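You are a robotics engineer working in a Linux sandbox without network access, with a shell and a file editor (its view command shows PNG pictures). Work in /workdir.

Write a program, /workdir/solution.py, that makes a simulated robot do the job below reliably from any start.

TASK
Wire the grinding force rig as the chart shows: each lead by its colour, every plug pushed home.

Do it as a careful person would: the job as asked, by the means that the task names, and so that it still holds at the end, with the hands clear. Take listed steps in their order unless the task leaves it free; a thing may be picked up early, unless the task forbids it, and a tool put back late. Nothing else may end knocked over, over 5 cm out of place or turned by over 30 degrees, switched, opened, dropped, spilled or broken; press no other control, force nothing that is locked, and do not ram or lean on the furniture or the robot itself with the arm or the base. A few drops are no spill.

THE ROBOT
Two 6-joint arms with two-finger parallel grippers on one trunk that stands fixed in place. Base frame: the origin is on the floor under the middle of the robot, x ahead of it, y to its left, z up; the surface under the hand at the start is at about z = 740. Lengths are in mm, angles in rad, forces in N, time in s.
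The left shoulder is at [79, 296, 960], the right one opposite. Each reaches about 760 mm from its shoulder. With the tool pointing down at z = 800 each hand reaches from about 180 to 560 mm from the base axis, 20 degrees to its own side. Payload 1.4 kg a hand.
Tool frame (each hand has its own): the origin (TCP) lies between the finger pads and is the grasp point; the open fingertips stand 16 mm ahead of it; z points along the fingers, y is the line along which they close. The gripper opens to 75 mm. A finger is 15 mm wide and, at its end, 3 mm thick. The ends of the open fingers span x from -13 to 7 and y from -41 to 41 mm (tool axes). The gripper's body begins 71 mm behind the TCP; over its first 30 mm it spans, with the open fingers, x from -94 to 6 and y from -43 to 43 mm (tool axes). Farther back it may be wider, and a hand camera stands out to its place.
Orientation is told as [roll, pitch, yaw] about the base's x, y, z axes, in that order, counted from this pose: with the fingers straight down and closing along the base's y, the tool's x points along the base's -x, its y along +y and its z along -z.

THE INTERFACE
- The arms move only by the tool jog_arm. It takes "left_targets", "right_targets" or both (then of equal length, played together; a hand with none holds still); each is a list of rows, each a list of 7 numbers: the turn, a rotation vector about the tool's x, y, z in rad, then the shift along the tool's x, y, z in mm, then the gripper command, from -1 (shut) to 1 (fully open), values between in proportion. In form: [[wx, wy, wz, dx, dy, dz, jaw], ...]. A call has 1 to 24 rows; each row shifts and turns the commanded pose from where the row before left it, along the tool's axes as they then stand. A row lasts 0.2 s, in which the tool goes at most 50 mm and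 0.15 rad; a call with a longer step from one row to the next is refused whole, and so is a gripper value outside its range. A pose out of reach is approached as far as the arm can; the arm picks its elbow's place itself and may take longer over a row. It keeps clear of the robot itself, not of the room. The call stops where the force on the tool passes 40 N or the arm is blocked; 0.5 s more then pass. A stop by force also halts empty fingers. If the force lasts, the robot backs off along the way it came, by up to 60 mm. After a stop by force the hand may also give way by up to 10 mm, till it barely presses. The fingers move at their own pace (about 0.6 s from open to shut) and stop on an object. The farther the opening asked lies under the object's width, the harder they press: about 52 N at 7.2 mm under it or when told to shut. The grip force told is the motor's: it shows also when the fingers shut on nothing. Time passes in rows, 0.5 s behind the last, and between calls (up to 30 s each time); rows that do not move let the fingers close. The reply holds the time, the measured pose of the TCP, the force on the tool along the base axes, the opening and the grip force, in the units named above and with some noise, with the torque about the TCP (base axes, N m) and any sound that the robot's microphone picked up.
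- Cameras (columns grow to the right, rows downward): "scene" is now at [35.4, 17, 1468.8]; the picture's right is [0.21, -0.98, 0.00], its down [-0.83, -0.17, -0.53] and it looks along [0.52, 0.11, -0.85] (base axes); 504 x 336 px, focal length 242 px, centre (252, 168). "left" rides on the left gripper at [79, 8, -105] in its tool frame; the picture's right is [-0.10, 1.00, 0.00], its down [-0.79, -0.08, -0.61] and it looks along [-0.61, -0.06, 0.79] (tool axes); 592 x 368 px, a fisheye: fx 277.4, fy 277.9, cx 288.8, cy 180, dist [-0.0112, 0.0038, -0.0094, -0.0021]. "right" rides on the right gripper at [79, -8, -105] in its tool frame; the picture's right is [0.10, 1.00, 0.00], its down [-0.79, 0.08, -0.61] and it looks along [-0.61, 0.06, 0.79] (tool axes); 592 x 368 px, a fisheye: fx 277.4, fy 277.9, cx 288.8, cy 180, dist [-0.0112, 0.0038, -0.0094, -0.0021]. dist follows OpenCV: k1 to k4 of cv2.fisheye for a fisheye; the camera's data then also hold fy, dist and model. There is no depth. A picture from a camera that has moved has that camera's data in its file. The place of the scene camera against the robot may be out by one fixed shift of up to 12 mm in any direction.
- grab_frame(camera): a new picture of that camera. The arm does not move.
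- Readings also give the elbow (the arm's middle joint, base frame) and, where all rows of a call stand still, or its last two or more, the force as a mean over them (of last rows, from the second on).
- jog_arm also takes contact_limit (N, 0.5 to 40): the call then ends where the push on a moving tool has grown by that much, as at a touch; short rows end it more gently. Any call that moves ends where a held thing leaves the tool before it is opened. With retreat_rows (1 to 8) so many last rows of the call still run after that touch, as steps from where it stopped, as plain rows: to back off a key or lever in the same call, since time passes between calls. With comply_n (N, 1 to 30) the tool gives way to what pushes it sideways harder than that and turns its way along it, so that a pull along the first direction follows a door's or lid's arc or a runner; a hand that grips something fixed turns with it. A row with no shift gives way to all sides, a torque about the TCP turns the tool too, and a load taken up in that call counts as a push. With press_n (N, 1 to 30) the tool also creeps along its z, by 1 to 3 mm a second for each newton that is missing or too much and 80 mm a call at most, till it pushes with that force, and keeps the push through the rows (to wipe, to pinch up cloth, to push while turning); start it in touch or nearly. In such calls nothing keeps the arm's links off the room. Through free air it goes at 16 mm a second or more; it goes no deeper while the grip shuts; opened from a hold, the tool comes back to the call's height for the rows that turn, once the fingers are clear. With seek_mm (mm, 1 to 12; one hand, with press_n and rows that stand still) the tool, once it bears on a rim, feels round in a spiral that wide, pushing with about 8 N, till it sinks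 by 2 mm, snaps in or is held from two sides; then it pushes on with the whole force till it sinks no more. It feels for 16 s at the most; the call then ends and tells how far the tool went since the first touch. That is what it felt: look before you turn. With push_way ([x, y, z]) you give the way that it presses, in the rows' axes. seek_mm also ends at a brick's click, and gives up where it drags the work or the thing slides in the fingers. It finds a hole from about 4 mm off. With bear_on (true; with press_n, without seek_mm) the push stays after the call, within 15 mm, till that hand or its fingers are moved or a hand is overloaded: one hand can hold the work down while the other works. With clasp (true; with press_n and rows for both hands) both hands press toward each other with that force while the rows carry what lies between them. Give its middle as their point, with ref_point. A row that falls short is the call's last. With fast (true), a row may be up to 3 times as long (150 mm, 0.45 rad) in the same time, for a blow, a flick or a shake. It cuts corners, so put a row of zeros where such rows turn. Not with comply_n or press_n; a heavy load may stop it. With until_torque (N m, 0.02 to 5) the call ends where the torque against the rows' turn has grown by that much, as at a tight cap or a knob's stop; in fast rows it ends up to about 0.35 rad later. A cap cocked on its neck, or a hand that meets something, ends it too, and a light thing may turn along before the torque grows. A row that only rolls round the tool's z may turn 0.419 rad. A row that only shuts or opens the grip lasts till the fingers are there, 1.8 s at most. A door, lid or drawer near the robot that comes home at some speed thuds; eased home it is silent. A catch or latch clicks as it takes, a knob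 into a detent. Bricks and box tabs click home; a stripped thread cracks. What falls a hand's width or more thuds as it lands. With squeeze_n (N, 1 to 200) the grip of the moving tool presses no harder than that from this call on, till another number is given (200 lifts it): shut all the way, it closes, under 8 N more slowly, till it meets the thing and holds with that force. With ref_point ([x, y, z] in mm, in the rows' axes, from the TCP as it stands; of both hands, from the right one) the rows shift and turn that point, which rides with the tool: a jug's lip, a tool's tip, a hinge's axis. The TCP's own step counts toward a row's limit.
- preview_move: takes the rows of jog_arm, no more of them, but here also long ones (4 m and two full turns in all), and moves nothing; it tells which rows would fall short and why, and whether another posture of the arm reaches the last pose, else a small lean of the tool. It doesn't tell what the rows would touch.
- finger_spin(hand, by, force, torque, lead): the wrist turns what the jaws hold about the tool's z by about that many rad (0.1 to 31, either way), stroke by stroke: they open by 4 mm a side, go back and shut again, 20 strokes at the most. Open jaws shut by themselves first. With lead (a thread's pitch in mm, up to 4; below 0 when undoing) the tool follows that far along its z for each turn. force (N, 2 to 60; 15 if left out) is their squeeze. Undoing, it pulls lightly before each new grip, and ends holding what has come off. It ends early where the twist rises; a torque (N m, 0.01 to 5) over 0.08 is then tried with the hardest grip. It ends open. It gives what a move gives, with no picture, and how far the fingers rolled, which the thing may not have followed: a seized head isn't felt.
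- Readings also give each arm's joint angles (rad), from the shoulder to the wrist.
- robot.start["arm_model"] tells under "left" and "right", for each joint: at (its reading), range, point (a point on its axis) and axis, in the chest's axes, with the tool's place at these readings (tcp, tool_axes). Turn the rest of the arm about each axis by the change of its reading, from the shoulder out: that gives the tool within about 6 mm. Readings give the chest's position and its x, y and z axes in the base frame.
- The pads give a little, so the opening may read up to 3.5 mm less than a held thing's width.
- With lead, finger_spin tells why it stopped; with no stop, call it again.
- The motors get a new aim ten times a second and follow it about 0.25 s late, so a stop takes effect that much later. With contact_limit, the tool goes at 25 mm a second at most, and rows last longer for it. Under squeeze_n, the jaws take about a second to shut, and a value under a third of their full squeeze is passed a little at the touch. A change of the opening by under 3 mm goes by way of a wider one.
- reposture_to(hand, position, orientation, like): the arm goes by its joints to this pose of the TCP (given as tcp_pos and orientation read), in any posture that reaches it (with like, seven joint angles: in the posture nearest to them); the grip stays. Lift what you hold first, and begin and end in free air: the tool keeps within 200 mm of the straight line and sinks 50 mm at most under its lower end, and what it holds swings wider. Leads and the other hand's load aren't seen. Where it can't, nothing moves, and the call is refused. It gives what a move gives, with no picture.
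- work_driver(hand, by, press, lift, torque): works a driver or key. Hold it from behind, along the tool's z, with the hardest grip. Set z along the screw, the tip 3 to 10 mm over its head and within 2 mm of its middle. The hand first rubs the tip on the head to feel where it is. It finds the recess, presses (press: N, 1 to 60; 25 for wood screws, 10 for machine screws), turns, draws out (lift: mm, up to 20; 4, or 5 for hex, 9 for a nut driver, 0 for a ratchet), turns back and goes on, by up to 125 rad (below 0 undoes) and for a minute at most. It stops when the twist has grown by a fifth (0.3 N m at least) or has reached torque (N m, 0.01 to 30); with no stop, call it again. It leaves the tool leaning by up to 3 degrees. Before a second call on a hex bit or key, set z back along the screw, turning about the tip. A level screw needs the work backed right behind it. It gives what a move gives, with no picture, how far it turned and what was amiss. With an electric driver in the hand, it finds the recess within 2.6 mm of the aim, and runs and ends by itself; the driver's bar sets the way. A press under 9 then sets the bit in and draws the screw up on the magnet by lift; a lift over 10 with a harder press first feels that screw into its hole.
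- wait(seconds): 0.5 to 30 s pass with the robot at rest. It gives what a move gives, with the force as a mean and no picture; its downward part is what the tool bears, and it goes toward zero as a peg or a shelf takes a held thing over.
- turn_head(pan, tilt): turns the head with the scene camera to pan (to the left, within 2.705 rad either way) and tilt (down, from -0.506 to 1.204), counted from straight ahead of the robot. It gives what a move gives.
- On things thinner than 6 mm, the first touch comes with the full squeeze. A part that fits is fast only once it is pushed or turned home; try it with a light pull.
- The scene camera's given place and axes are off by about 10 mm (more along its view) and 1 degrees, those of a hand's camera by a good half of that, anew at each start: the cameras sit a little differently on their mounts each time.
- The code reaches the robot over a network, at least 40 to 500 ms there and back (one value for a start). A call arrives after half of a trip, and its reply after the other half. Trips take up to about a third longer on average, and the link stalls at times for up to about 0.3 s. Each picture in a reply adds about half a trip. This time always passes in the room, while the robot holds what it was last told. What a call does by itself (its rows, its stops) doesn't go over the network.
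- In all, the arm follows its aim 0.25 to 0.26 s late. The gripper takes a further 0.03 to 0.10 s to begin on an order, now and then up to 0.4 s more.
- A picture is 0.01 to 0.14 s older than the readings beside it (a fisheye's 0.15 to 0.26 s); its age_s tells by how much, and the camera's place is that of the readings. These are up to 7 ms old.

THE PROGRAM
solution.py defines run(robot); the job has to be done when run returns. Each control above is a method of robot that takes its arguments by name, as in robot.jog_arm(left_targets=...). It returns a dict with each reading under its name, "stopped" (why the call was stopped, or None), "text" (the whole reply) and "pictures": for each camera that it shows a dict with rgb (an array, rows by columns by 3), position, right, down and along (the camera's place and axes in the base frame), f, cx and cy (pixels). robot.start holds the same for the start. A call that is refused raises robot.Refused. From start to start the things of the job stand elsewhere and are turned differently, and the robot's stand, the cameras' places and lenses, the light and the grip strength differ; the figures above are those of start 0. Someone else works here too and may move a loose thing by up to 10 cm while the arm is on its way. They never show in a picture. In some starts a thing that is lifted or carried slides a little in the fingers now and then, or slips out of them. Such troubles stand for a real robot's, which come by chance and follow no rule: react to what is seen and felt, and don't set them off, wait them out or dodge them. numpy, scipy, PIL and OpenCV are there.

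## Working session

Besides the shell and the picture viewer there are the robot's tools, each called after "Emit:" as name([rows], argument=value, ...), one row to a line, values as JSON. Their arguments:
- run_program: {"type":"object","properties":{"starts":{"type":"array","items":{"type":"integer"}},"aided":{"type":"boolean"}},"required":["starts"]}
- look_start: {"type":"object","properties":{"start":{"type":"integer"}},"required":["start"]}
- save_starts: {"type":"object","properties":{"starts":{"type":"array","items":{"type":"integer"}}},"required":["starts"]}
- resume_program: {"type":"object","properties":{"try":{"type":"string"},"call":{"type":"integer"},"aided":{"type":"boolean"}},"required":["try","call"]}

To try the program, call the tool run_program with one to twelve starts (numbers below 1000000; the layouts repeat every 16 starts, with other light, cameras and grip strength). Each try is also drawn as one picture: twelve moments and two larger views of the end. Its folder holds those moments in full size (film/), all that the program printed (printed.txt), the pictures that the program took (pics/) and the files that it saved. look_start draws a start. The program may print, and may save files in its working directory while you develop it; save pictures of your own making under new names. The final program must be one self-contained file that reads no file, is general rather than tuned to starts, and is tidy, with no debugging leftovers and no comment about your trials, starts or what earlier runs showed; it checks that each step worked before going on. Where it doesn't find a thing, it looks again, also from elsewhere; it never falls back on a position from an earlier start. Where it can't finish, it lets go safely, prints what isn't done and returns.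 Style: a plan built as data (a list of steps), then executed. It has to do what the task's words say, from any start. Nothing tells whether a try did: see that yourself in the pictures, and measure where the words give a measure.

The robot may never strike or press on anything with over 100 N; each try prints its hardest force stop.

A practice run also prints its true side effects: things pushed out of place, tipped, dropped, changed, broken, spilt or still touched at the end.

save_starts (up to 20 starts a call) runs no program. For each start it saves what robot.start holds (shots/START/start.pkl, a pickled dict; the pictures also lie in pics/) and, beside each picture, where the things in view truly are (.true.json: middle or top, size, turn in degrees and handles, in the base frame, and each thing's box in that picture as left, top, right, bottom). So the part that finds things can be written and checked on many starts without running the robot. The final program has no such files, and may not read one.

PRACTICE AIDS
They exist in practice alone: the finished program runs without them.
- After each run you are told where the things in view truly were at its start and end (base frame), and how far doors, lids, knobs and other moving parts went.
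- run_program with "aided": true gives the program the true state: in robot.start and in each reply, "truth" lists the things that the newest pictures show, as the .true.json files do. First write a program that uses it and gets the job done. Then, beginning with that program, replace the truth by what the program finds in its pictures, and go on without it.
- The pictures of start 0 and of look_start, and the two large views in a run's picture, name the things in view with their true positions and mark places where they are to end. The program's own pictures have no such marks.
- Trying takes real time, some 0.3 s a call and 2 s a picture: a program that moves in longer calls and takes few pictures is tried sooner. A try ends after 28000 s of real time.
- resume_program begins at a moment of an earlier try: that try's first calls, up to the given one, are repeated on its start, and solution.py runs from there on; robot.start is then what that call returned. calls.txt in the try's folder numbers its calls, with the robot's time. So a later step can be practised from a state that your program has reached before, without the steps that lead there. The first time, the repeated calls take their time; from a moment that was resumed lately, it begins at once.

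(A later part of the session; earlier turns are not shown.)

```bash
cd /workdir && cat src/p1_arm.py
```

```text
# ---------------------------------------------------------------- arms

# Sections of a finger along the tool's z: (z, x of its front edge, thickness); its rear edge is at x = 5.5.
FINGER = ((16, -4.5, 2.5), (-4, -32, 5.9), (-45, -62, 32))
JOINTS, ELBOW = [0, 1, 3, 4, 5, 6], 2
TRUNK = np.array([215.0, 440.0, 875.0])  # the robot's own block reaches up to this x, |y| and z
STIFFNESS = np.array([80.0, 80.0, 80.0, 10.0, 10.0, 10.0])  # N m / rad
# What the readings leave out, with usual values and their spread: each joint's offset, sag (rad / N m)
# and backlash; the camera's shift and turn on its mount; the arm's height.
OFFSET, SAG, BACKLASH = slice(0, 6), slice(6, 12), slice(12, 18)
MOUNT_SHIFT, MOUNT_TURN, HEIGHT = slice(18, 21), slice(21, 24), 24
ERROR_USUAL = np.r_[np.zeros(6), 0.05 / STIFFNESS, np.array([1.5, 0.4, 0.4, 1.2, 1.2, 1.3]) / 1000, np.zeros(6), 4.8]
ERROR_SPREAD = np.r_[np.repeat([0.01, 0.05], 3), 0.015 / STIFFNESS, np.full(6, 0.0006), np.repeat([6, 0.012], 3), 1.5]


class Chain:
    """Kinematics of one arm; forward() also takes stacks of joint vectors."""

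    def __init__(self, start, side):
        model, chest = start["arm_model"][side], np.array(start["chest position"])
        self.home = np.array(model["at"])[JOINTS]
        self.limits = np.array(model["range"])[JOINTS]
        self.limits[ELBOW] = 0.74, 2.86  # stretched farther, the arm sways; folded farther, it nears its own shoulder
        self.points = np.array(model["point"])[JOINTS] + chest
        self.axes = unit(np.array(model["axis"])[JOINTS])
        self.cross = np.array([np.cross(np.eye(3), axis) for axis in self.axes])
        self.tcp = np.array(model["tcp"]) + chest
        self.tool = Rotation.from_matrix(np.array(model["tool_axes"]).T).as_matrix()

    def forward(self, q):
        """TCP, tool axes, and each joint's axis and point."""
        angle = (q - self.home)[..., None, None]
        turns = np.eye(3) + np.sin(angle) * self.cross + (1 - np.cos(angle)) * (self.cross @ self.cross)
        rot = np.broadcast_to(np.eye(3), turns.shape[:-3] + (3, 3))
        shift, axes, points = 0.0, [], []
        for j in range(6):
            axes.append(rot @ self.axes[j])
            points.append(rot @ self.points[j] + shift)
            rot = rot @ turns[..., j, :, :]
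            shift = points[-1] - rot @ self.points[j]
        return rot @ self.tcp + shift, rot @ self.tool, np.stack(axes, -2), np.stack(points, -2)

    def weight_torque(self, q):
        """Rough torque (N m) of the links' weight on each joint."""
        tcp, rot, axes, points = self.forward(q)
        masses = [(1, 1.0, points[..., 2, :]), (2, 1.0, points[..., 3, :]),
                  (5, 1.0, tcp + rot @ np.array([-40.0, 0.0, -120.0]))]
        torque = 0.0
        for last_joint, kg, centre in masses:
            moment = np.cross(centre[..., None, :] - points, -0.00981 * kg * UP)
            torque = torque + (moment * axes).sum(-1) * (np.arange(6) <= last_joint)
        return torque

    def inverse(self, p, rot, q):
        """Joints near q for this pose, and how far (mm) they miss it."""
        weight = np.repeat([1.0, 200.0], 3)
        for _ in range(40):
            at, now, axes, points = self.forward(q)
            error = np.r_[p - at, turn_between(now, rot)] * weight
            if np.linalg.norm(error) < 0.005:
                break
            jac = np.hstack([np.cross(axes, at - points), axes]).T * weight[:, None]
            step = np.linalg.solve(jac.T @ jac + 10 * np.eye(6), jac.T @ error)
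            q = np.clip(q + step * min(1.0, 0.4 / (abs(step).max() + 1e-9)), *self.limits.T)
        return q, np.linalg.norm(error)


class Arm:
    """One arm, moved in true coordinates by way of its calibrated errors."""

    def __init__(self, robot, side):
        self.robot, self.side = robot, side
        self.chain = Chain(robot.start, side)
        self.sign = 1 if side == "left" else -1
        # Joint offsets turn the hand, but hardly shift it in the middle of its workspace.
        self.middle = np.array([420.0, self.sign * 280, 820])
        self.middle_q = self.chain.inverse(self.middle, FINGERS_DOWN, self.chain.home)[0]
        self.errors = ERROR_USUAL.copy()
        self.opening = 75.0
        self.snapped = False
        self.q, self.slack = self.chain.home, np.zeros(6)
        self.take_reply(robot.start)
        self.command = self.reading
        picture = robot.start["pictures"][side]
        p, rot = self.reading
        self.mount = rot.T @ (picture["position"] - p), rot.T @ camera_axes(picture)

    def take_reply(self, reply):
        self.reply = reply
        rot = Rotation.from_euler("xyz", reply[self.side + "_orientation"]).as_matrix() @ FINGERS_DOWN
        self.reading = np.array(reply[self.side + "_tcp_pos"]), rot
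        self.pass_through(self.chain.inverse(*self.reading, np.array(reply[self.side + "_joint angles"])[JOINTS])[0])
        self.width, self.force = reply[self.side + "_width"], np.array(reply[self.side + "_force"])

    def pass_through(self, q):
        """Note that the motors have turned to q, and which way their backlash is taken up (-1 to 1)."""
        self.slack = np.clip(self.slack + (q - self.q) / 0.0015, -1, 1)
        self.q = q

    def bend(self, q, slack, errors):
        return errors[OFFSET] + errors[SAG] * self.chain.weight_torque(q) - errors[BACKLASH] * slack

    def shift(self, errors):
        return self.middle - self.chain.forward(self.middle_q + errors[OFFSET])[0] + errors[HEIGHT] * UP

    def tool_pose(self, q, slack, errors):
        p, rot = self.chain.forward(q + self.bend(q, slack, errors))[:2]
        return p + self.shift(errors), rot

    def camera_mount(self, errors):
        return self.mount[0] + errors[MOUNT_SHIFT], self.mount[1] @ turn(errors[MOUNT_TURN])

    def camera_pose(self, q, slack, errors):
        p, rot = self.tool_pose(q, slack, errors)
        place, axes = self.camera_mount(errors)
        return p + rot @ place, rot @ axes

    @property
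    def pose(self):
        return self.tool_pose(self.q, self.slack, self.errors)

    def where(self, point):
        p, rot = self.pose
        return p + rot @ point

    def solve(self, p, rot, slack=0.0, exact=True):
        """Joint readings at which the tool truly has this pose (or nearly, if not exact); None if out of reach."""
        bent, miss = self.chain.inverse(p - self.shift(self.errors), rot, self.chain.home)
        q = bent
        for _ in range(3):
            q = bent - self.bend(q, slack, self.errors)
        within = np.clip(q, *(self.chain.limits + [0.06, -0.06]).T)
        reached = miss + 100 * abs(q - within).max() < (0.5 if exact else 15)
        return within if reached and not self.meets_trunk(*self.chain.forward(within)[:2]) else None

    def meets_trunk(self, p, rot, margin=0.0):
        return any((abs(point) < TRUNK + margin).all() for point in (p, p + rot @ self.mount[0]))

    def aim(self, p, rot, slack=0.0, exact=True):
        q = self.solve(p, rot, slack, exact)
        if q is None:
            raise Trouble(f"the {self.side} arm does not reach {np.round(p)}")
        return q

    def lead_for(self, q, force, point):
        """How far the soft joints' aim has to lead for a force at a point of the tool."""
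        p, rot, axes, points = self.chain.forward(q)
        return np.cross(axes, p + rot @ point - points) @ force / 1000 / STIFFNESS

    def play(self, poses, step=48.0):
        """Go straight through poses of the motors' own frame; return why the call stopped, if it did."""
        rows, (p0, rot0) = [], self.command
        jaw = float(np.clip(self.opening / 37.5 - 1, -1, 1))
        for p, rot in poses:
            spin = turn_between(rot0, rot)
            count = int(max(np.linalg.norm(p - p0) / step, np.linalg.norm(spin) / 0.14)) + 1
            for k in range(count):
                axes = turn(spin * k / count) @ rot0
                rows.append([*map(float, spin @ axes / count), *map(float, (p - p0) @ axes / count), jaw])
            p0, rot0 = p, rot
        for first in range(0, len(rows), 24):
            self.take_reply(self.robot.jog_arm(**{self.side + "_targets": rows[first:first + 24]}))
            self.snapped |= "snap" in self.reply["text"]
            for l in self.reply["text"].split("\n"): #D
                if "heard" in l or "stopped" in l or "reach" in l: print("      !", self.robot.n, l) #D
            if self.reply["stopped"]:
                self.command = self.reading
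                return self.reply["stopped"]
        self.command = p0, rot0
        return None

    def trace(self, targets, step=48.0):
        """Aim the motors at one joint target after the other."""
        return self.play([self.chain.forward(q)[:2] for q in targets], step)

    def go(self, *poses, rest=1, step=35.0):
        targets = [self.aim(*pose, exact=False) for pose in poses]
        for q in targets[:-1]:
            self.pass_through(q)
        if self.trace(targets + targets[-1:] * rest, step):
            raise Trouble(f"the {self.side} arm was stopped: {self.reply['stopped']}")

    def creep(self, point, goal, way, gaps, last=np.inf):
        """Bring a point of the tool toward a goal in short straight steps, each mending the last one's error.

        Returns how far the point is then short of its last aim, and how far aside of it.
        """
        for last, gap in zip([last, *gaps], gaps):
            error = goal - gap * way - self.where(point)
            ahead = error @ way
            step = min(ahead, last - gap + 1) * way + 0.85 * (error - ahead * way)
            if self.play([(self.command[0] + step * min(1.0, 25 / np.linalg.norm(step)), self.command[1])]):
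                raise Trouble(f"the {self.side} arm was stopped: {self.reply['stopped']}")
        error = goal - gaps[-1] * way - self.where(point)
        return error @ way, np.linalg.norm(np.cross(error, way))

    @property
    def astray(self):
        """Whether the hand is far from its command: it is held back, or the robot has cut a move short."""
        (p, rot), (at, now) = self.command, self.reading
        return np.linalg.norm(p - at) > 20 or np.linalg.norm(turn_between(now, rot)) > 0.1

    def start_afresh(self):
        """In free air: give the arm a command outright, a little above where it is, to count on from."""
        p, rot = self.reading[0] + 15 * UP, self.reading[1]
        self.take_reply(self.robot.reposture_to(
            hand=self.side, position=p.tolist(), like=self.reply[self.side + "_joint angles"],
            orientation=Rotation.from_matrix(rot @ FINGERS_DOWN).as_euler("xyz").tolist()))
        self.command = self.reading if self.reply["stopped"] else (p, rot)

    def set_opening(self, opening):
        """Open or shut the fingers; a stop by force halts them, so they are told again."""
        self.opening = opening
        for _ in range(3):
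            if not self.play([self.command] * 2):
                break

    def look(self):
        picture = self.robot.grab_frame(camera=self.side)["pictures"][self.side]
        print('      lag', np.round(self.command[0] - self.reading[0], 1), np.round(turn_between(self.reading[1], self.command[1]), 3)) #D
        rot = camera_axes(picture) @ self.mount[1].T
        q = self.chain.inverse(picture["position"] - rot @ self.mount[0], rot, self.q)[0]
        return View(picture, self, q, self.slack)
```

```bash
cd /workdir && sed -n 1,360p src/p6_job.py
```

```text
# ---------------------------------------------------------------- the job

FINGERTIP = np.array([5.5, 0.0, 16.0])  # the fingers' rear corner, which is lowest when they are swung forward
PITCH = 0.65                            # swung this far, the fingers bring a plug home without meeting the panel
PLUG_WIDTH = 11.8                       # the opening read with a barrel in the fingers
EMPTY_WIDTH = 0.7                       # and the most that is read with nothing in them
DEPTH_HOME = 10.0                       # how deep the pin goes
PUSHES = (6, 8.5, 10.5, 12)             # a harder push would slide the device
ROCKING = ((0, 0), (1, 0), (0, 1), (-1, 0), (0, -1), (1, 0), (0, 0), (0, 0))

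Grasp = namedtuple("Grasp", "yaw pitch roll opening")
Pinch = namedtuple("Pinch", "cost spot yaw reach grasp")
Step = namedtuple("Step", "action arguments tries")


def grasp_pose(spot, grasp, height=0.0):
    """The hand's pose with its fingertips this far over the bench, on either side of a spot."""
    rot = attitude(grasp.yaw, grasp.pitch, grasp.roll)
    upward = attitude(grasp.yaw, 0, grasp.roll) @ -UP
    lowest = TABLE + height + (grasp.opening / 2 + 2) * abs(np.sin(grasp.roll))
    corner = spot - 6.5 * heading(grasp.yaw) + upward * (lowest - spot[2]) / upward[2]
    return corner - rot @ FINGERTIP, rot


def side_for(sockets):
    return next(side for side, devices in DEVICES_OF.items() if all(device in devices for device, _ in sockets))


class Job:
    """The steps of the plan, and what they know of the bench."""

    def __init__(self, robot):
        self.robot = robot
        self.arms = {side: Arm(robot, side) for side in DEVICES_OF}
        self.rig = Rig()
        self.loose = {colour: [] for colour in CHART}
        self.lengths = dict.fromkeys(CHART, SHORTEST_LEAD)
        self.misses = dict.fromkeys(CHART, 0)
        self.gripped = []
        self.parked, self.surveyed, self.doubtful = set(), set(), set()

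    def free_sockets(self, colour):
        return [socket for socket in CHART[colour] if socket not in self.rig.plugged]

    # ------------------------------------------------------------ getting about

    def clearance(self, poses, opening, hold=None):
        points = hand_points(opening)
        if hold:
            points = np.vstack([points, hold.tip, cylinder(hold.centre, hold.axis, BARREL_RADIUS, -15, 15)[::5]])
        return self.rig.distance(np.array([p + points @ rot.T for p, rot in poses])).min()

    def travel(self, arm, goal, hold=None, rest=1, low=False):
        """Go to a pose by the lowest way that keeps clear of the rig; over the cables, unless told to stay low."""
        start, laden = arm.pose, arm.opening == 0
        opening = max(arm.opening, arm.width)
        needed = min(15.0, self.clearance([start, goal], opening, hold) - 3)
        ways = [(0, 815), (40, 815), (0, 850), (40, 850)] + [(80, 830), (0, 930), (80, 930)] * (not laden)
        if low or apart(start[0], goal[0]) < 60 or min(start[0][2], goal[0][2]) > 815:
            ways.insert(0, (0, 0))
        best = None
        for back, height in ways:
            way = [(np.array([p[0] - back, p[1], max(p[2], height)]), rot) for p, rot in (start, goal)] + [goal]
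            between = [(p0 + (p1 - p0) * k, turn(turn_between(rot0, rot1) * k) @ rot0)
                       for (p0, rot0), (p1, rot1) in zip([start] + way, way) for k in np.linspace(0.1, 1, 10)]
            room = self.clearance(between, opening, hold)
            better = (best is None or room > best[0]) and not any(arm.meets_trunk(*pose, -6) for pose in between[10:])
            if better and all(arm.solve(*pose, exact=False) is not None for pose in between[9::5]):
                best = room, way
                if room >= needed:
                    break
        if best is None or best[0] < min(needed, 3):
            raise Trouble(f"no clear way for the {arm.side} arm")
        way = [pose for pose, last in zip(best[1], [start] + best[1])
               if pose is goal or np.linalg.norm(pose[0] - last[0]) + 99 * np.linalg.norm(pose[1] - last[1]) > 4]
        arm.go(*way, rest=rest, step=15 if low else 25 if laden else 40)
        if not laden and arm.astray:
            print('   ASTRAY', arm.command[0] - arm.reading[0], goal[0], self.robot.n, file=self.robot.out) #D
            arm.start_afresh()
            raise Trouble(f"the {arm.side} arm did not get to {np.round(goal[0])}")

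    def park(self, side):
        arm = self.arms[side]
        if side not in self.parked:
            self.travel(arm, (np.array([200.0, arm.sign * 560, 1000]), attitude(arm.sign * 0.9, 0.3)), rest=0)
            self.parked.add(side)

    def use(self, side):
        """An arm to work with, the other being out of its way."""
        self.park("left" if side == "right" else "right")
        self.parked.discard(side)
        return self.arms[side]

    def put_down(self, arm, spot, grasp, height=45, low=False):
        self.travel(arm, grasp_pose(spot, grasp, height), rest=0, low=low)
        arm.go(grasp_pose(spot, grasp, 3), step=12)
        arm.set_opening(grasp.opening + 4)
        arm.go(grasp_pose(spot, grasp, 50), rest=0, step=15)

    def let_go(self, arm):
        """If the hand is shut, put what it holds back where it lay, and open it."""
        try:
            if arm.opening == 0 and arm.width > EMPTY_WIDTH:
                self.put_down(arm, *self.gripped[-1])
        finally:
            if arm.opening == 0:
                arm.set_opening(26.0)

    # ------------------------------------------------------------ looking at the rig

    def look_at(self, arm, device, swing, rise, pitch, roll=0.0):
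        """A picture of a device's front, from swing to its left and from rise above; None if out of reach."""
        middle, yaw = on_front(self.rig.poses[device], 0.0), self.rig.poses[device][2] / 2
        rot = attitude(yaw + 1.25 * swing, pitch, roll)
        arm.opening = 75.0
        for distance in (250, 290, 340):
            camera = middle + distance * (np.sin(rise) * UP - np.cos(rise) * heading(yaw + swing))
            pose = camera - rot @ arm.mount[0], rot
            if arm.solve(*pose) is not None and self.clearance([pose], 75) > 30:
                self.travel(arm, pose)
                return arm.look()
        return None

    def scan(self, arm):
        """Pictures of the row of devices from well above, one after the other."""
        arm.opening = 75.0
        for x, y, z in (360, 350, 930), (360, 100, 930), (400, 230, 910), (400, 0, 920), (400, 450, 910), (300, 230, 940):
            self.travel(arm, (np.array([x, arm.sign * y, z], float), attitude(0, 0.6)))
            yield arm.look()

    def survey(self, side):
        """Find this arm's devices and calibrate the arm on their sockets."""
        arm, rig, devices, views = self.use(side), self.rig, DEVICES_OF[side], []

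        def calibrate():
            sightings = [seen for view in views for seen in rig.sightings(view) if seen.device in rig.poses]
            if not sightings:
                raise Trouble("no socket is to be seen")
            others = {device: pose for device, pose in rig.poses.items() if device not in devices and self.surveyed}
            misfit = rig.calibrate(arm, sightings, find_fingertips(views), sorted({seen.device for seen in sightings}))
            rig.poses.update(others)
            return sightings, misfit

        for view in self.scan(arm):
            views.append(view)
            for seen in rig.sightings(view):
                if seen.device not in rig.poses:
                    rig.place_roughly(seen)
            if len(views) > 1 and set(devices) <= set(rig.poses):
                break
        else:
            raise Trouble("not found: " + ", ".join(sorted(set(devices) - set(rig.poses))))
        for device in devices:
            calibrate()
            for angles in ((0.65, 0.55, 0.45, -0.25), (0, 0.36, 0.75, 0), (-0.65, 0.5, 0.6, 0.25))[::-arm.sign]:
                views += filter(None, [self.look_at(arm, device, *angles)])
        sightings, misfit = calibrate()
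        print(side, len(views), len(sightings), np.round(np.sort(misfit)[[len(misfit)//2,-3,-2,-1]], 2), rig.poses) #D
        self.robot.extra.append((side, arm.errors.copy(), {k: v.copy() for k, v in rig.poses.items()})) #D
        if np.median(misfit) > 1.0:
            raise Trouble(f"the {side} arm's pictures do not agree")
        if "heat probe" in devices:
            probe = [seen for seen in sightings if seen.device == "heat probe"]
            rig.face(sorted(probe, key=lambda seen: apart(seen.view.place, rig.poses["heat probe"]))[:4])
        self.doubtful |= {seen.device for seen, off in zip(sightings, misfit) if off > 5 and seen.device in devices}
        self.surveyed.add(side)

    def relocate(self, arm, device):
        """Find a device again that may have been moved: from near by, else from above first."""
        rig, before = self.rig, self.rig.poses[device]
        free = sum((device, label) not in rig.plugged for label in RIG[device].sockets)
        print('   relocate', device) #D

        def whole(views):
            return (seen for view in views if view for seen in rig.sightings(view)
                    if seen.device == device and len(seen.offsets) == free)

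        def close_looks():
            return list(whole(self.look_at(arm, device, swing, 0.55, 0.55) for swing in (0.45, 0, -0.45)))

        if free:
            sightings = close_looks()
            first = next(whole(self.scan(arm)), None) if len(sightings) < 2 else None
            if first:
                rig.place_roughly(first)
                sightings = close_looks()
            if len(sightings) > 1:
                rig.follow(sightings, (30.0, 30.0, 0.2))
            if len(sightings) < 2 or max(map(rig.misplaced, sightings)) > 6:
                rig.poses[device] = before
                raise Trouble(f"the {device} is not found again")
            if free == 1:
                rig.face(sightings)
        print('   moved', rig.poses[device] - before) #D
        self.doubtful.discard(device)

    def inspect(self, side):
        """Check that each plug on this arm's side still sits in its socket."""
        arm = self.use(side)
        for device in DEVICES_OF[side]:
            unseen = [socket for socket, colour in self.rig.plugged.items()
                      if socket[0] == device and side_for(CHART[colour]) == side]
            for angles in ((0, 0.7, 0.2), (0.4, 0.6, 0.35), (-0.4, 0.6, 0.35)):
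                view = self.look_at(arm, device, *angles) if unseen else None
                if view:
                    unseen = [socket for socket in unseen
                              if not seated(view, *self.rig.socket(socket), self.rig.plugged[socket])]
            for socket in unseen:
                print('   UNSEATED', socket) #D
                del self.rig.plugged[socket]
                self.doubtful.add(device)

    # ------------------------------------------------------------ looking at the leads

    def plugs_on(self, bench, colour):
        """The plugs in view that may be a lead's loose ends."""
        if not self.free_sockets(colour):
            return []
        anchor = self.anchor(colour)
        return [plug for plug in bench.plugs(colour) if anchor is None or apart(plug.centre, anchor) < LONGEST_LEAD]

    def look_down(self, arm, spot, height=225):
        """Look at the bench round a spot from above, and note the plugs there."""
        arm.opening = 75.0
        outward = bearing(spot - arm.chain.points[0])
        for nearer, share, higher, pitch in product((0, 50, 100, 170), (0.4, 0.9), (0, 40, 80), (0.1, 0.3, 0.5)):
            rot = attitude(share * outward, pitch)
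            camera = spot - nearer * heading(outward)
            camera += (height + higher) * (UP - heading(share * outward) / np.tan(1.28 - pitch))
            pose = camera - rot @ arm.mount[0], rot
            if self.clearance([pose], 75) > 20 and arm.solve(*pose) is not None:
                self.travel(arm, pose)
                break
        else:
            raise Trouble(f"the {arm.side} arm cannot look at {np.round(spot)}")
        view = arm.look()
        self.doubtful |= {seen.device for seen in self.rig.sightings(view)
                          if seen.device in DEVICES_OF[arm.side] and self.rig.misplaced(seen) > 10}
        bench = Bench(view, self.rig, spot, 260.0, 1.2)
        for colour, known in self.loose.items():
            found = self.plugs_on(bench, colour)
            plugs = sorted(found + [plug for plug in known if not bench.shows(plug.centre)], key=lambda plug: -plug.score)
            self.loose[colour] = [plug for k, plug in enumerate(plugs)
                                  if all(apart(plug.centre, other.centre) > 30 for other in plugs[:k])]
        return bench

    def search(self, side):
        """Look over this arm's side of the bench for the leads."""
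        arm = self.use(side)
        for y in (20, 250, 470):
            self.look_down(arm, np.array([340.0, arm.sign * y, LYING_Z]), 250)
        for colour, plugs in self.loose.items():
            if len(plugs) > 1:
                self.lengths[colour] = np.clip(apart(plugs[0].centre, plugs[1].centre), SHORTEST_LEAD, LONGEST_LEAD)
        print({c: [(p.centre[:2].round().tolist(), round(np.degrees(p.yaw)), round(float(p.score), 2)) for p in l] for c, l in self.loose.items()}) #D

    def forget(self, colour, gone):
        self.loose[colour] = [plug for plug in self.loose[colour] if apart(plug.centre, gone.centre) > 30]

    def anchor(self, colour):
        """Where a lead's cable leaves its plugged end, if it has one."""
        for socket in CHART[colour]:
            if socket in self.rig.plugged:
                point, yaw = self.rig.socket(socket)
                return point - 40 * heading(yaw)
        return None

    def find(self, arm, colour):
        """Look from place to place for a loose end of a lead; a hidden plug is guessed from its cable."""
        middle, courses = np.mean([self.rig.socket(socket)[0] for socket in CHART[colour]], 0), []
        for x, aside in ((380, 0), (380, -200), (380, 200), (470, -120), (470, 120), (280, 0), (380, -400), (380, 400)):
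            bench = self.look_down(arm, np.array([x, np.clip(middle[1] + aside, -560, 560), LYING_Z]), 250)
            if self.loose[colour]:
                return
            courses += bench.courses(colour)
        if not courses:
            raise Trouble(f"the {colour} lead is not found")
        course, anchor = max(courses, key=len), self.anchor(colour)
        course = max((course, course[::-1]), key=lambda way: apart(way[-1], middle if anchor is None else anchor))
        yaw = bearing(course[-1] - course[-4])
        self.loose[colour] = [Plug(course[-1] + BOOT_END * heading(yaw), yaw, 0.0)]

    def examine(self, arm, colour, guess):
        """A close look at a plug: the bench round it, and the plug as it lies now.

        That is None if it is gone, and has a score of 0 if the cable ends there but no plug shows.
        """
        for _ in range(3):
            self.forget(colour, guess)
            bench = self.look_down(arm, guess.centre)
            near = [plug for plug in self.plugs_on(bench, colour) if apart(plug.centre, guess.centre) < 160]
            if not near:
                break
            plug = min(near, key=lambda plug: apart(plug.centre, guess.centre) - 150 * min(plug.score, 0.7))
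            if apart(plug.centre, guess.centre) < 70 and bench.shows(plug.centre) or apart(plug.centre, guess.centre) < 15:
                return bench, plug
            guess = plug
        self.forget(colour, guess)
        onward = bench.cable(colour, guess.centre - BOOT_END * heading(guess.yaw), guess.yaw)
        return bench, guess._replace(score=0.0) if len(bench.tail(colour, guess)) > 8 > len(onward) - 2 else None

    # ------------------------------------------------------------ taking and shifting

    def fits(self, arm, spot, grasp, room=4.0):
        poses = [grasp_pose(spot, grasp, height) for height in (0, 38)]
        return self.clearance(poses, grasp.opening) > room and all(arm.solve(*pose) is not None for pose in poses)

    def choose_grasp(self, arm, bench, colour, plug, patient):
        """A grasp from which the plug can go straight into its socket, or None."""
        print('   clutter', [bench.clutter(colour, plug.centre, plug.yaw, o, 7, 24) for o in (26, 23, 20)], bench.headroom(colour, bench.tail(colour, plug)[:7]).min(), plug.covered) #D
        if plug.score == 0 or patient and bench.headroom(colour, bench.tail(colour, plug)[:7]).min() < 3:
            return None
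        for opening in (26, 23, 20):
            if bench.clutter(colour, plug.centre, plug.yaw, opening, 7, 24) <= (8 if patient else 60):
                for room, roll in product((9, 5), (0, 0.12, -0.12, 0.22, -0.22)):
                    if self.fits(arm, plug.centre, Grasp(plug.yaw, PITCH, roll, opening), room):
                        return Grasp(plug.yaw, PITCH, roll, opening)
        return None

    def close_on(self, arm, spot, grasp, width):
        """Set the fingertips down on the bench on either side of a spot and shut them on a thing this wide.

        A rolled hand stands on one finger, so it is set down again when they are nearly shut.
        """
        down = attitude(grasp.yaw, 0, grasp.roll) @ UP
        self.gripped.append((spot, grasp))
        arm.go(grasp_pose(spot, grasp, 27), rest=0)

        def lower(opening, *steps):
            p, rot = grasp_pose(spot, grasp._replace(opening=opening))
            return arm.creep(FINGERTIP, p + rot @ FINGERTIP, down, *steps)[0]

        lower(grasp.opening, (20, 14, 8))
        in_air = arm.force
        for opening, gaps in [(grasp.opening, (4, 1))] + [(width + 5, (1,))] * (grasp.roll != 0):
            if opening != arm.opening:
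                arm.set_opening(opening)
            for gap in (*gaps, -2, -4.5, -7):
                short = lower(opening, (gap,), gap + 3)
                if short > (1.2 if gap < 0 else 3.5) or (in_air - arm.force) @ down > 9:
                    break
            print('   down', 0, 0, round(short + gap, 1), gap, arm.force, arm.command[0] - arm.reading[0], in_air[2]) #D
            if short + gap > 9:
                arm.go(grasp_pose(spot, grasp, 38), rest=0)
                raise Trouble("the fingers do not get down to the bench")
        arm.set_opening(0.0)

    def take(self, arm, colour, plug, grasp):
        """Pick a plug up by its barrel and return how it sits in the fingers."""
        arm.opening = grasp.opening
        self.travel(arm, grasp_pose(plug.centre, grasp, 38))
        near = Bench(arm.look(), self.rig, plug.centre, 90.0, 0.7).fit_plug(colour, plug.centre, plug.yaw)
        shift, turned = near.centre - plug.centre, wrap(near.yaw - plug.yaw)
        along, aside = shift @ heading(plug.yaw), shift @ rightward(plug.yaw)
        print('   near', round(along, 1), round(aside, 1), round(np.degrees(turned), 1), near.score) #D
        if near.score < 0.35 or abs(along) > 16 or abs(aside) > 8 or abs(turned) > 0.2:
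            # The hand's own shadow can hide a plug, so a second look from above is believed.
            if self.misses[colour] == 1:
```

```bash
cd /workdir && sed -n 360,720p src/p6_job.py
```

```text
            if self.misses[colour] == 1:
                raise Trouble(f"the {colour} plug is not seen where it was")
            along = aside = turned = 0.0
        spot = plug.centre + 0.15 * along * heading(plug.yaw) + aside * rightward(plug.yaw)
        grasp = grasp._replace(yaw=plug.yaw + turned / 2)
        self.close_on(arm, spot, grasp, PLUG_WIDTH)
        p, rot = arm.pose
        level = unit(rot.T @ heading(grasp.yaw) * [1, 0, 1])
        centre = spot + ((p + rot @ FINGERTIP)[2] + 0.5 - TABLE) * UP * (grasp.roll == 0)
        hold = Hold(rot.T @ (centre - p) * [1, 0, 1], np.arctan2(level[2], -level[0]))
        self.check_grip(arm, colour)
        arm.go(grasp_pose(spot, grasp, 40), step=10)
        self.check_grip(arm, colour)
        self.robot.extra.append(('hold', len(self.robot.log), colour, tuple(hold), arm.width)) #D
        return hold.as_seen(arm.look())

    def check_grip(self, arm, colour):
        if abs(arm.width - PLUG_WIDTH) > 1.5:
            raise Trouble(f"the fingers do not hold the {colour} plug's barrel (opening {arm.width} mm)")

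    def pinches(self, arm, bench, colour, plug):
        """The ways to pinch a lead's end, by its barrel or its cable; best near the plug but past hanging leads."""
        course = bench.tail(colour, plug)[:int(min(self.lengths[colour] - 130, 190) / 6)]
        crossed = bench.headroom(colour, course) < 3
        parts = [(0, plug.centre, plug.yaw, (26, 22), 7, 24)] if plug.score > 0 else []
        parts += [(k, course[k], bearing(course[k - 2] - course[k + 2]), (28, 22, 16), 3, 14)
                  for k in range(4, len(course) - 2, 2)]
        for k, spot, yaw, openings, *size in parts:
            reach = BOOT_END + 6 * k if k else 0.0
            cost, opening = min((3 * bench.clutter(colour, spot, yaw, opening, *size) + 2 * (openings[0] - opening),
                                 opening) for opening in openings)
            cost += reach / 4 + 60 * crossed[k:].any() + 30 * sum(apart(spot, old) < 15 for old, _ in self.gripped[-4:])
            for about in (0, np.pi):
                for room, roll, pitch in product((10, 5), (0, 0.15, -0.15, 0.3, -0.3, 0.45, -0.45), (0.0, 0.35, 0.65)):
                    grasp = Grasp(wrap(yaw + about), pitch, roll, opening)
                    if abs(grasp.yaw) < 2.9 and self.fits(arm, spot, grasp, room):
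                        yield Pinch(cost + 70 * abs(roll) + 6 * (10 - room) + 20 * pitch, spot, yaw, reach, grasp)
                        break

    def places(self, bench, colour, plug, pinch):
        """Where the plug might be laid free, with the pinch's new spot and its turn; the best first."""
        anchor, steps = self.anchor(colour), np.arange(-210, 211, 15.0)
        targets = plane_grid(plug.centre, heading(0), rightward(0), steps, steps)
        room = bench.room(bench.others(colour) | ~bench.seen)
        own_room = bench.room(bench.beyond(colour, plug.centre, pinch.reach + 60))
        options = []
        for spin in np.linspace(-2.0, 2.0, 11):
            yaw = pinch.yaw + spin
            spots = targets - pinch.reach * heading(yaw)
            free, own = (np.min([bench.at(image, targets + along * heading(yaw)) for along in lengths], 0)
                         for image, lengths in ((room, np.linspace(-max(pinch.reach, 45), 20, 8)), (own_room, (-15, 20))))
            distance = self.rig.distance(targets)
            cost = (apart(spots, pinch.spot) + 45 * abs(spin) + 3 * np.maximum(25 - own, 0)
                    + 5 * np.maximum(35 - free, 0) + 20 * np.maximum(17 - free, 0) + 1.5 * np.maximum(100 - distance, 0))
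            allowed = ((np.minimum(targets[..., 0] - 25, spots[..., 0]) > FARTHEST_EDGE - 5)
                       & (distance > 55) & (apart(targets, plug.centre) + 60 * abs(spin) > 40))
            if pinch.reach:
                # A plug trails behind the pinch, the more so the more cable there is between them.
                askew = abs(wrap(bearing(plug.centre - spots) - yaw))
                cost += 60 * askew
                allowed &= (askew < 40 / pinch.reach) & (apart(spots, plug.centre) > 1.25 * pinch.reach)
            if anchor is not None:
                allowed &= apart(spots, anchor) < max(self.lengths[colour] - pinch.reach - 70, apart(pinch.spot, anchor))
                cost += 40 * np.maximum(abs(wrap(bearing(spots - anchor) - yaw)) - 0.8, 0) * (pinch.reach == 0)
            options += [(c, target, new, spin) for c, target, new in zip(cost[allowed], targets[allowed], spots[allowed])]
        return sorted(options, key=lambda option: option[0])

    def plan_shift(self, arm, bench, wide, colour, plug):
        """The cheapest pinch and place after which the plug can be taken."""
        bench = max((bench, wide), key=lambda view: min(len(view.tail(colour, plug)), 24))
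        ways = []
        for pinch in sorted(self.pinches(arm, bench, colour, plug), key=lambda pinch: pinch.cost)[:10]:
            for cost, target, new, spin in self.places(wide, colour, plug, pinch)[:400]:
                yaw, laid = wrap(pinch.yaw + spin), pinch.grasp._replace(yaw=pinch.grasp.yaw + spin)
                if ways and pinch.cost + cost / 4 > ways[-1][0]:
                    break
                if (abs(yaw) < 2.1 and self.fits(arm, new, laid, 10)
                        and self.fits(arm, target, Grasp(yaw, PITCH, 0, 26), 20)
                        and self.fits(arm, target, Grasp(yaw + 0.3 * np.sign(yaw), PITCH, 0, 26))):
                    ways.append((pinch.cost + cost / 4, pinch, new, laid, Plug(target, yaw, 0.5)))
                    break
        if not ways:
            raise Trouble(f"there is no way to lay the {colour} plug free")
        print('   SHIFT', colour, ways[-1], 'call', self.robot.n) #D
        return ways[-1][1:]

    def shift(self, arm, bench, colour, plug):
        """Draw a lead's end out to where its plug can be taken."""
        wide = self.look_down(arm, np.array([min(plug.centre[0], 370.0), plug.centre[1], LYING_Z]), 300)
        pinch, new, laid, expected = self.plan_shift(arm, bench, wide, colour, plug)
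        arm.opening = pinch.grasp.opening
        self.travel(arm, grasp_pose(pinch.spot, pinch.grasp, 45), rest=0)
        self.close_on(arm, pinch.spot, pinch.grasp, 5 if pinch.reach else PLUG_WIDTH)
        print('   width', arm.width) #D
        if arm.width < EMPTY_WIDTH:
            raise Trouble(f"the fingers missed the {colour} lead")
        height = 18 if wide.headroom(colour, np.linspace(pinch.spot, new, 30)).min() > 20 else 55
        arm.go(grasp_pose(pinch.spot, pinch.grasp, height), rest=0, step=12)
        arm.look() #D
        self.forget(colour, plug)
        self.loose[colour].insert(0, expected)
        self.put_down(arm, new, laid, height, low=True)

    def nudge(self, arm, device, end, angle):
        """Push a device's front corner back with the shut fingers, so that it swings about the corner opposite."""
        corner, along, back = self.rig.corner(device, end)
        spot, tip, rot = corner + 28 * along + 55 * UP, FINGERTIP * UP, attitude(bearing(back), 1.1)
        ready = spot - 25 * back - rot @ tip, rot
        arm.opening = 0.0
        self.travel(arm, ready)
        arm.creep(tip, spot, back, (15, 8, 3))
        force, gone = 8, 0.0
        while force < 27 and gone < angle * (RIG[device].width - 28):
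            at = arm.where(tip) * [1, 1, 0] + spot[2] * UP
            q = arm.aim(at + 2 * back - rot @ tip, rot, arm.slack, exact=False)
            if arm.trace([q + arm.lead_for(q, force * unit(back - 0.33 * along), tip)] * 2):
                break
            last, gone = gone, max(gone, (arm.where(tip) - spot) @ back + 3)
            print('   nudge', force, gone, (arm.where(tip) - spot) @ along, arm.where(tip)[2] - spot[2], arm.force) #D
            force += 2 * (gone < last + 1)
        arm.go((arm.pose[0] - 25 * back, rot))
        self.relocate(arm, device)

    def uncover(self, colour):
        """If a device stands on a lead, swing it off the lead by as little as will do."""
        rig, plugs = self.rig, self.loose[colour][:2]
        line = np.linspace(plugs[0].centre, plugs[-1].centre, 60) if plugs else None
        if not plugs or rig.distance(line).min() > 20:
            return
        nearest = line[rig.distance(line).argmin()]
        device, end = min(product(rig.poses, (-1, 1)), key=lambda corner: apart(rig.corner(*corner)[0], nearest))
        arm, box = self.use(side_for([(device, None)])), RIG[device]
        first_yaw, limit = rig.poses[device][2], min(0.44, 86 / np.hypot(box.width, box.depth))
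        for _ in range(7):
            corner = rig.corner(device, end)
            if not self.look_down(arm, corner[0] + BARREL_RADIUS * UP).runs_under(colour, *corner):
                return
            angle = min(0.11, limit - abs(rig.poses[device][2] - first_yaw))
            print('   UNDER', device, end, angle, 'pic', len(self.robot.log) - 1) #D
            if angle < 0.02:
                break
            self.nudge(arm, device, end, angle)
        raise Trouble(f"the {device} stands on the {colour} lead")

    # ------------------------------------------------------------ plugging in

    def sight_socket(self, arm, hold, socket, roll, gap):
        """Hold the plug this far before its socket and look between the fingers; return the ring's place and the hold."""
        device, label = socket
        camera = arm.camera_mount(arm.errors)[0]
        for aside in (0, 4, -4):
            point, yaw = self.rig.socket(socket)
            ring = hold.tip + gap * hold.axis
            aside += camera[1] * (1 - np.linalg.norm(ring - camera) / np.linalg.norm(hold.centre - camera))
            goal = point - aside * attitude(yaw, hold.pitch, roll)[:, 1] - 4 * UP
            self.travel(arm, hold.pose(goal - (gap + 6) * heading(yaw), yaw, roll), hold, rest=0)
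            arm.creep(hold.tip, goal, heading(yaw), (gap + 3, gap))
            self.check_grip(arm, self.colour_of(socket))
            view = arm.look()
            self.robot.extra.append(('aim', len(self.robot.log) - 1, socket, gap, point, yaw)) #D
            hold = hold.as_seen(view)
            pixel = ring_near(view, point, yaw, 7)
            print('   ring score', round(view.ring_score, 2)) #D
            sightings = [seen for seen in self.rig.sightings(view) if seen.device == device and self.rig.misplaced(seen) < 8]
            if pixel is not None:
                sightings.append(Sighting(view, device, np.array([RIG[device].sockets[label]], float), pixel[None]))
            if sightings:
                self.rig.follow(sightings)
            if pixel is not None:
                point, yaw = self.rig.socket(socket)
                print('   ring', view.on_plane(pixel, point, heading(yaw)) - point, point - self.robot.extra[-1][4]) #D
                return view.on_plane(pixel, point, heading(yaw)), hold
        self.doubtful.add(device)
        raise Trouble(f"socket {label} of the {device} is not where it was")

    @staticmethod
    def colour_of(socket):
        return next(colour for colour, sockets in CHART.items() if socket in sockets)

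    def push_home(self, arm, hold, point, yaw, roll):
        """Feed the pin in and rock the plug under a growing push; True once it is fast, else it is drawn out again."""
        inward = heading(yaw)

        def depth():
            return (arm.where(hold.tip) - point) @ inward

        def pushing(depth, force, swing=0.0, nod=0.0):
            q = arm.aim(*hold.pose(point + depth * inward, yaw + 0.07 * swing, roll, 0.06 * nod), arm.slack)
            return q + arm.lead_for(q, force * inward, hold.tip)

        def state(): #D
            d = arm.where(hold.tip) - point #D
            return np.array([d @ inward, d @ rightward(yaw), d[2]]), arm.width #D
        short, aside = arm.creep(hold.tip, point, inward, (26, 17, 11, 7.5, 4.5))
        print('   before', *state()) #D
        if short > 5 or aside > 4:
            raise Trouble("something holds the plug back")
        arm.snapped = False
        arm.creep(hold.tip, point, inward, (2, -0.5, -3))
        print('   in', *state()) #D
        home = DEPTH_HOME
        for force in PUSHES:
            if arm.snapped or depth() > home + 8 or arm.width < PLUG_WIDTH - 1.5 or force > 9 and depth() < 3:
                break
            reached = min(depth() + 1, home)
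            arm.trace([pushing(reached, force, *rock) for rock in ROCKING])
            if force == PUSHES[0]:
                home = np.clip(depth() + 4, DEPTH_HOME, DEPTH_HOME + 8)
            print('   push', force, *state()) #D
        reached = depth() - 2
        arm.trace([pushing(reached, force) for force in (5, 2, 0, 0)])
        print('   rest', *state()) #D
        if arm.snapped:
            return True
        arm.look() #D
        arm.trace([pushing(reached - 2 * k, -1, *rock) for k, rock in enumerate(ROCKING)])
        print('   out', *state()) #D
        if depth() > home - 3:
            arm.trace([pushing(depth(), 0)] * 2)
            return True
        return False

    def plug_in(self, arm, hold, colour, socket):
        """Put the held plug into its socket, let go and see that it stays."""
        point, yaw = self.rig.socket(socket)
        roll = max((0, 0.15, -0.15, 0.3, -0.3), key=lambda roll: min(8, self.clearance(
            [hold.pose(point + depth * heading(yaw), yaw, roll) for depth in (-60, -25, 10)], 24)) - abs(roll))
        for gap in (80, 68, 56):
            if arm.solve(*hold.pose(point - (gap + 10) * heading(yaw), yaw, roll)) is not None:
                hold = self.sight_socket(arm, hold, socket, roll, gap)[1]
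                break
        for aside, above in ((0, 0), (0, 0), (0, 1.8), (0, -1.8), (1.8, 0), (-1.8, 0)):
            point, hold = self.sight_socket(arm, hold, socket, roll, 42)
            yaw = self.rig.socket(socket)[1]
            if abs(hold.pitch - PITCH - 0.04) > 0.15:
                raise Trouble(f"the {colour} plug has turned in the fingers")
            if self.push_home(arm, hold, point + aside * rightward(yaw) + above * UP, yaw, roll):
                break
        else:
            raise Trouble(f"the {colour} plug does not go in")
        arm.set_opening(24.0)
        p, rot = arm.pose
        arm.go((p + 25 * UP - 4 * heading(yaw), rot), (p + 55 * UP - 25 * heading(yaw), rot), step=15)
        self.robot.extra.append(('home', len(self.robot.log), socket, colour, point, yaw)) #D
        if not seated(arm.look(), point, yaw, colour):
            raise Trouble(f"the {colour} plug did not stay in")
        self.rig.plugged[socket] = colour

    def pairings(self, colour):
        """Each loose end with its socket; first the one whose move drags or, worse, pushes the other end least."""
        sockets = self.free_sockets(colour)
        plugs = sorted(self.loose[colour][:len(sockets)], key=lambda plug: -plug.centre[1])
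        if len(plugs) == 1:
            return [(plugs[0], sockets[0 if np.sin(plugs[0].yaw) > 0 else -1])]

        def disturbance(end):
            point, yaw = self.rig.socket(sockets[end])
            span = apart(point - 120 * heading(yaw), plugs[1 - end].centre)
            return max(0.4 * (span - 0.9 * self.lengths[colour]), 0.7 * self.lengths[colour] - span)

        return [(plugs[end], sockets[end]) for end in sorted(range(len(plugs)), key=disturbance)]

    def connect(self, colour):
        """Plug in one more end of a lead, shifting it first if it cannot be taken as it lies."""
        if not self.free_sockets(colour):
            return
        arm, shifts = self.use(side_for(CHART[colour])), 0
        for _ in range(6):
            for device in self.doubtful & set(DEVICES_OF[arm.side]):
                self.relocate(arm, device)
            if not self.loose[colour]:
                self.find(arm, colour)
            blocked = []
            for guess, socket in self.pairings(colour):
                bench, plug = self.examine(arm, colour, guess)
                if plug is None or self.doubtful & set(DEVICES_OF[arm.side]):
                    continue
                print(colour, socket, plug.centre, round(np.degrees(plug.yaw)), plug.score, 'call', self.robot.n, 'pic', len(self.robot.log) - 1) #D
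                grasp = self.choose_grasp(arm, bench, colour, plug, patient=shifts < 3)
                if grasp and (shifts or self.misses[colour] % 3 < 2):
                    self.misses[colour] += 1
                    hold = self.take(arm, colour, plug, grasp)
                    self.plug_in(arm, hold, colour, socket)
                    self.drag(colour, plug, socket)
                    self.misses[colour] = 0
                    return
                blocked.append((bench, plug))
            if blocked:
                bench, plug = blocked[(shifts + self.misses[colour]) % len(blocked)]
                shifts += 1
                self.shift(arm, bench, colour, plug)
        raise Trouble(f"no end of the {colour} lead can be taken")

    def drag(self, colour, taken, socket):
        """Forget a plug that has been taken, and guess where it will drag the lead's other end."""
        point, yaw = self.rig.socket(socket)
        held = (point - 110 * heading(yaw)) * [1, 1, 0] + LYING_Z * UP
        reach = 0.9 * self.lengths[colour]
        self.forget(colour, taken)
        self.loose[colour] = [plug._replace(centre=held + unit(plug.centre - held) * min(apart(plug.centre, held), reach))
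                              for plug in self.loose[colour][:len(self.free_sockets(colour))]]

    # ------------------------------------------------------------ the plan

    def wiring_plan(self):
        """A step for each plug still loose.

        Leads near the devices go first, before other cables hang over them; those with a covered plug go last.
        """
        def rank(colour):
            plugs = self.loose[colour][:2]
            return any(plug.covered for plug in plugs), -np.mean([plug.centre[0] for plug in plugs] or [0])

        colours = sorted((colour for colour in CHART if side_for(CHART[colour]) in self.surveyed), key=rank)
        return [Step(self.connect, (colour,), 4) for colour in colours for _ in self.free_sockets(colour)]

    def execute(self, plan):
        for action, arguments, tries in plan:
            for _ in range(tries):
                try:
                    action(*arguments)
                    break
                except (Trouble, self.robot.Refused) as trouble:
                    print(f"{action.__name__} {' '.join(arguments)}: {trouble}")
                    print('TROUBLE', action.__name__, arguments, trouble, file=self.robot.out) #D
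                    for arm in self.arms.values():
                        with suppress(Trouble, self.robot.Refused):
                            self.let_go(arm)


def run(robot):
    job = Job(robot)
    job.execute([Step(action, (side,), 3) for side in DEVICES_OF for action in (job.survey, job.search)])
    job.execute([Step(job.uncover, (colour,), 1) for colour in CHART])
    for _ in range(3):
        plan = job.wiring_plan()
        if plan:
            job.execute(plan + [Step(job.inspect, (side,), 2) for side in sorted(job.surveyed)])
    job.execute([Step(job.park, (side,), 3) for side in DEVICES_OF])
    for colour in CHART:
        for device, label in job.free_sockets(colour):
            print(f"Not done: the {colour} lead is not in socket {label} of the {device}.")
            print('NOT DONE', colour, device, label, file=robot.out) #D
```

```bash
cd /workdir && cat src/e_peel.py src/e_log.py src/e_try.py && ls shots/4 shots/4/pics runs/052* && cat shots/4/pics/*scene*.true.json | head -80
```

```text
def _exp(robot):
    job=Job(robot); job.survey('left'); arm=job.arms['left']; rig=job.rig; dev='force plate'
    first=rig.poses[dev].copy(); corner,along,back=c0=rig.corner(dev,-1)
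    job.look_down(arm,c0[0]+6*UP)
    bench,plug=job.examine(arm,'red',max(job.loose['red'],key=lambda p:p.centre[1]))
    grasp=Grasp(plug.yaw,0,-0.45,26)
    arm.opening=grasp.opening
    job.travel(arm,grasp_pose(plug.centre,grasp,45))
    job.close_on(arm,plug.centre,grasp,PLUG_WIDTH); print(arm.width)
    exit=corner+35*back
    out=unit(-0.6*back-0.8*along)
    poses=[grasp_pose(plug.centre,grasp,12),grasp_pose(exit+62*out-10*along+6*UP,grasp,35),grasp_pose(exit+40*out+6*UP,grasp._replace(roll=-0.3),55)]
    print([job.clearance([p],12) for p in poses])
    arm.go(*poses,step=12); arm.look()
    p0,rot=arm.pose; way=unit(UP+0.35*out); force=3; gone=0
    for _ in range(40):
        q=arm.aim(p0+(gone+3)*way,rot,arm.slack,exact=False)
        stop=arm.trace([q+arm.lead_for(q,force*way,np.zeros(3))]*2)
        d=arm.pose[0]-p0
        last,gone=gone,max(gone,d@way)
        if force>=7: arm.look()
        print('  ',force,round(d@way,1),d-(d@way)*way,arm.force,arm.width,stop,len(robot.log)-1,[(t['centre'],t['yaw'],t['tilt']) for t in robot.log[-1][1] if t['name']=='force plate'])
        if gone>130 or stop or force>26: break
        if gone<last+2: force+=2
    if not stop: arm.trace([q+arm.lead_for(q,f*way,np.zeros(3)) for f in np.linspace(force,0,8)])
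    arm.look()
    job.put_down(arm,exit+(60+gone*0.7)*out+6*UP,grasp,25,low=True)
    job.relocate(arm,dev)
    c=rig.corner(dev,-1)[0]-c0[0]
    job.look_down(arm,rig.corner(dev,-1)[0]+6*UP)
    print('DONE','pose',rig.poses[dev]-first,'corner',c@c0[1],c@c0[2],'pic',len(robot.log)-1)
def run(robot):
    robot=Logged(robot); import sys; robot.out=sys.stdout;  sys.stdout=open('trace.txt','w',buffering=1)
    try: _exp(robot)
    except Exception: traceback.print_exc()
    robot.save(); sys.stdout=robot.out
import pickle, traceback
np.set_printoptions(precision=2,suppress=True,linewidth=200)
class Logged:
    def __init__(s,robot): s._r=robot; s.log=[]; s.extra=[]; s.n=0
    def __getattr__(s,k): return getattr(s._r,k)
    def grab_frame(s,camera):
        r=s._r.grab_frame(camera=camera); s.n+=1
        import inspect
        s.log.append([camera,r.get('truth'),'/'.join(f.function for f in inspect.stack()[2:4])]); return r
    def jog_arm(s,**k):
        s.n+=1
        if s.n>1000: raise RuntimeError('dev budget')
        return s._r.jog_arm(**k)
    def reposture_to(s,**k): s.n+=1; return s._r.reposture_to(**k)
    def turn_head(s,**k): s.n+=1; return s._r.turn_head(**k)
    def save(s):
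        pickle.dump((s.log,{k:v for k,v in s._r.start.items() if k!='pictures'}),open('log.pkl','wb')); pickle.dump(s.extra,open('extra.pkl','wb'))
_run=run
def run(robot):
    import sys,time
    robot=Logged(robot); robot.out=sys.stdout; sys.stdout=open('trace.txt','w',buffering=1); t=time.time()
    try: _run(robot)
    except Exception: traceback.print_exc()
    sys.stdout.close();sys.stdout=robot.out
    print('real',round(time.time()-t),'cpu',round(time.process_time()),'pics',len(robot.log))
    robot.save()
runs/052_start4:
calls.txt
extra.pkl
film
film.png
log.pkl
pics
printed.txt
solution.py
trace.txt

shots/4:
pics
start.pkl

shots/4/pics:
000_left.json
000_left.png
000_left.true.json
000_right.json
000_right.png
000_right.true.json
000_scene.json
000_scene.png
000_scene.true.json
{"time_s": 0.0, "things": [{"name": "red lead", "centre": [523.0, 335.0, 742.0], "corners": [[560.0, 514.0, 746.0], [486.0, 157.0, 746.0], [486.0, 157.0, 746.0], [560.0, 514.0, 746.0]], "top_z": 746.0, "box": [213, 134, 256, 159]}, {"name": "red plug", "centre": [565.0, 536.0, 746.0], "size": [14.0, 14.0, 50.0], "yaw": -11.0, "tilt": 90, "foot_top_z": [737.0, 756.0]}, {"name": "red plug", "centre": [481.0, 135.0, 746.0], "size": [14.0, 14.0, 50.0], "yaw": -12.0, "tilt": 90, "foot_top_z": [737.0, 756.0], "box": [256, 158, 267, 164]}, {"name": "green lead", "centre": [419.0, 265.0, 742.0], "corners": [[420.0, 447.0, 746.0], [418.0, 83.0, 746.0], [418.0, 83.0, 746.0], [420.0, 447.0, 746.0]], "top_z": 746.0, "box": [187, 152, 269, 178]}, {"name": "green plug", "centre": [420.0, 469.0, 746.0], "size": [14.0, 14.0, 50.0], "yaw": 0.0, "tilt": 90, "foot_top_z": [737.0, 756.0]}, {"name": "green plug", "centre": [418.0, 60.0, 746.0], "size": [14.0, 14.0, 50.0], "yaw": 0.0, "tilt": 90, "foot_top_z":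 [737.0, 756.0], "box": [269, 176, 281, 182]}, {"name": "blue lead", "centre": [354.0, 337.0, 742.0], "corners": [[388.0, 516.0, 746.0], [319.0, 158.0, 746.0], [319.0, 158.0, 746.0], [388.0, 516.0, 746.0]], "top_z": 746.0, "box": [169, 154, 242, 194]}, {"name": "blue plug", "centre": [392.0, 538.0, 746.0], "size": [14.0, 14.0, 50.0], "yaw": -11.0, "tilt": 90, "foot_top_z": [737.0, 756.0]}, {"name": "blue plug", "centre": [315.0, 136.0, 746.0], "size": [14.0, 14.0, 50.0], "yaw": -11.0, "tilt": 90, "foot_top_z": [737.0, 756.0], "box": [242, 193, 254, 200]}, {"name": "white lead", "centre": [350.0, -122.0, 742.0], "corners": [[344.0, -1.0, 746.0], [344.0, -1.0, 746.0], [357.0, -244.0, 746.0], [357.0, -244.0, 746.0]], "top_z": 746.0, "box": [286, 201, 353, 219]}, {"name": "white plug", "centre": [343.0, 22.0, 746.0], "size": [14.0, 14.0, 50.0], "yaw": 3.0, "tilt": 90, "foot_top_z": [737.0, 756.0], "box": [273, 196, 286, 202]}, {"name": "white plug", "centre": [358.0, -267.0, 746.0], "size": [14.0, 14.0, 50.0], "yaw": 3.0, "tilt": 90, "foot_top_z": [737.0, 756.0], "box": [353, 218, 367, 224]}, {"name": "yellow lead", "centre": [385.0, -54.0, 742.0], "corners": [[376.0, 67.0, 746.0], [376.0, 67.0, 746.0], [393.0, -176.0, 746.0], [393.0, -176.0, 746.0]], "top_z": 746.0, "box": [271, 188, 328, 204]}, {"name": "yellow plug", "centre": [375.0, 90.0, 746.0], "size": [14.0, 14.0, 50.0], "yaw": 4.0, "tilt": 90, "foot_top_z": [737.0, 756.0], "box": [258, 184, 271, 189]}, {"name": "yellow plug", "centre": [394.0, -199.0, 746.0], "size": [14.0, 14.0, 50.0], "yaw": 4.0, "tilt": 90, "foot_top_z": [737.0, 756.0]}, {"name": "logger", "centre": [576.0, -83.0, 782.0], "size": [150.0, 120.0, 85.0], "yaw": -87.0, "tilt": 0, "foot_top_z": [740.0, 825.0], "box": [301, 131, 328, 149]}]}
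```

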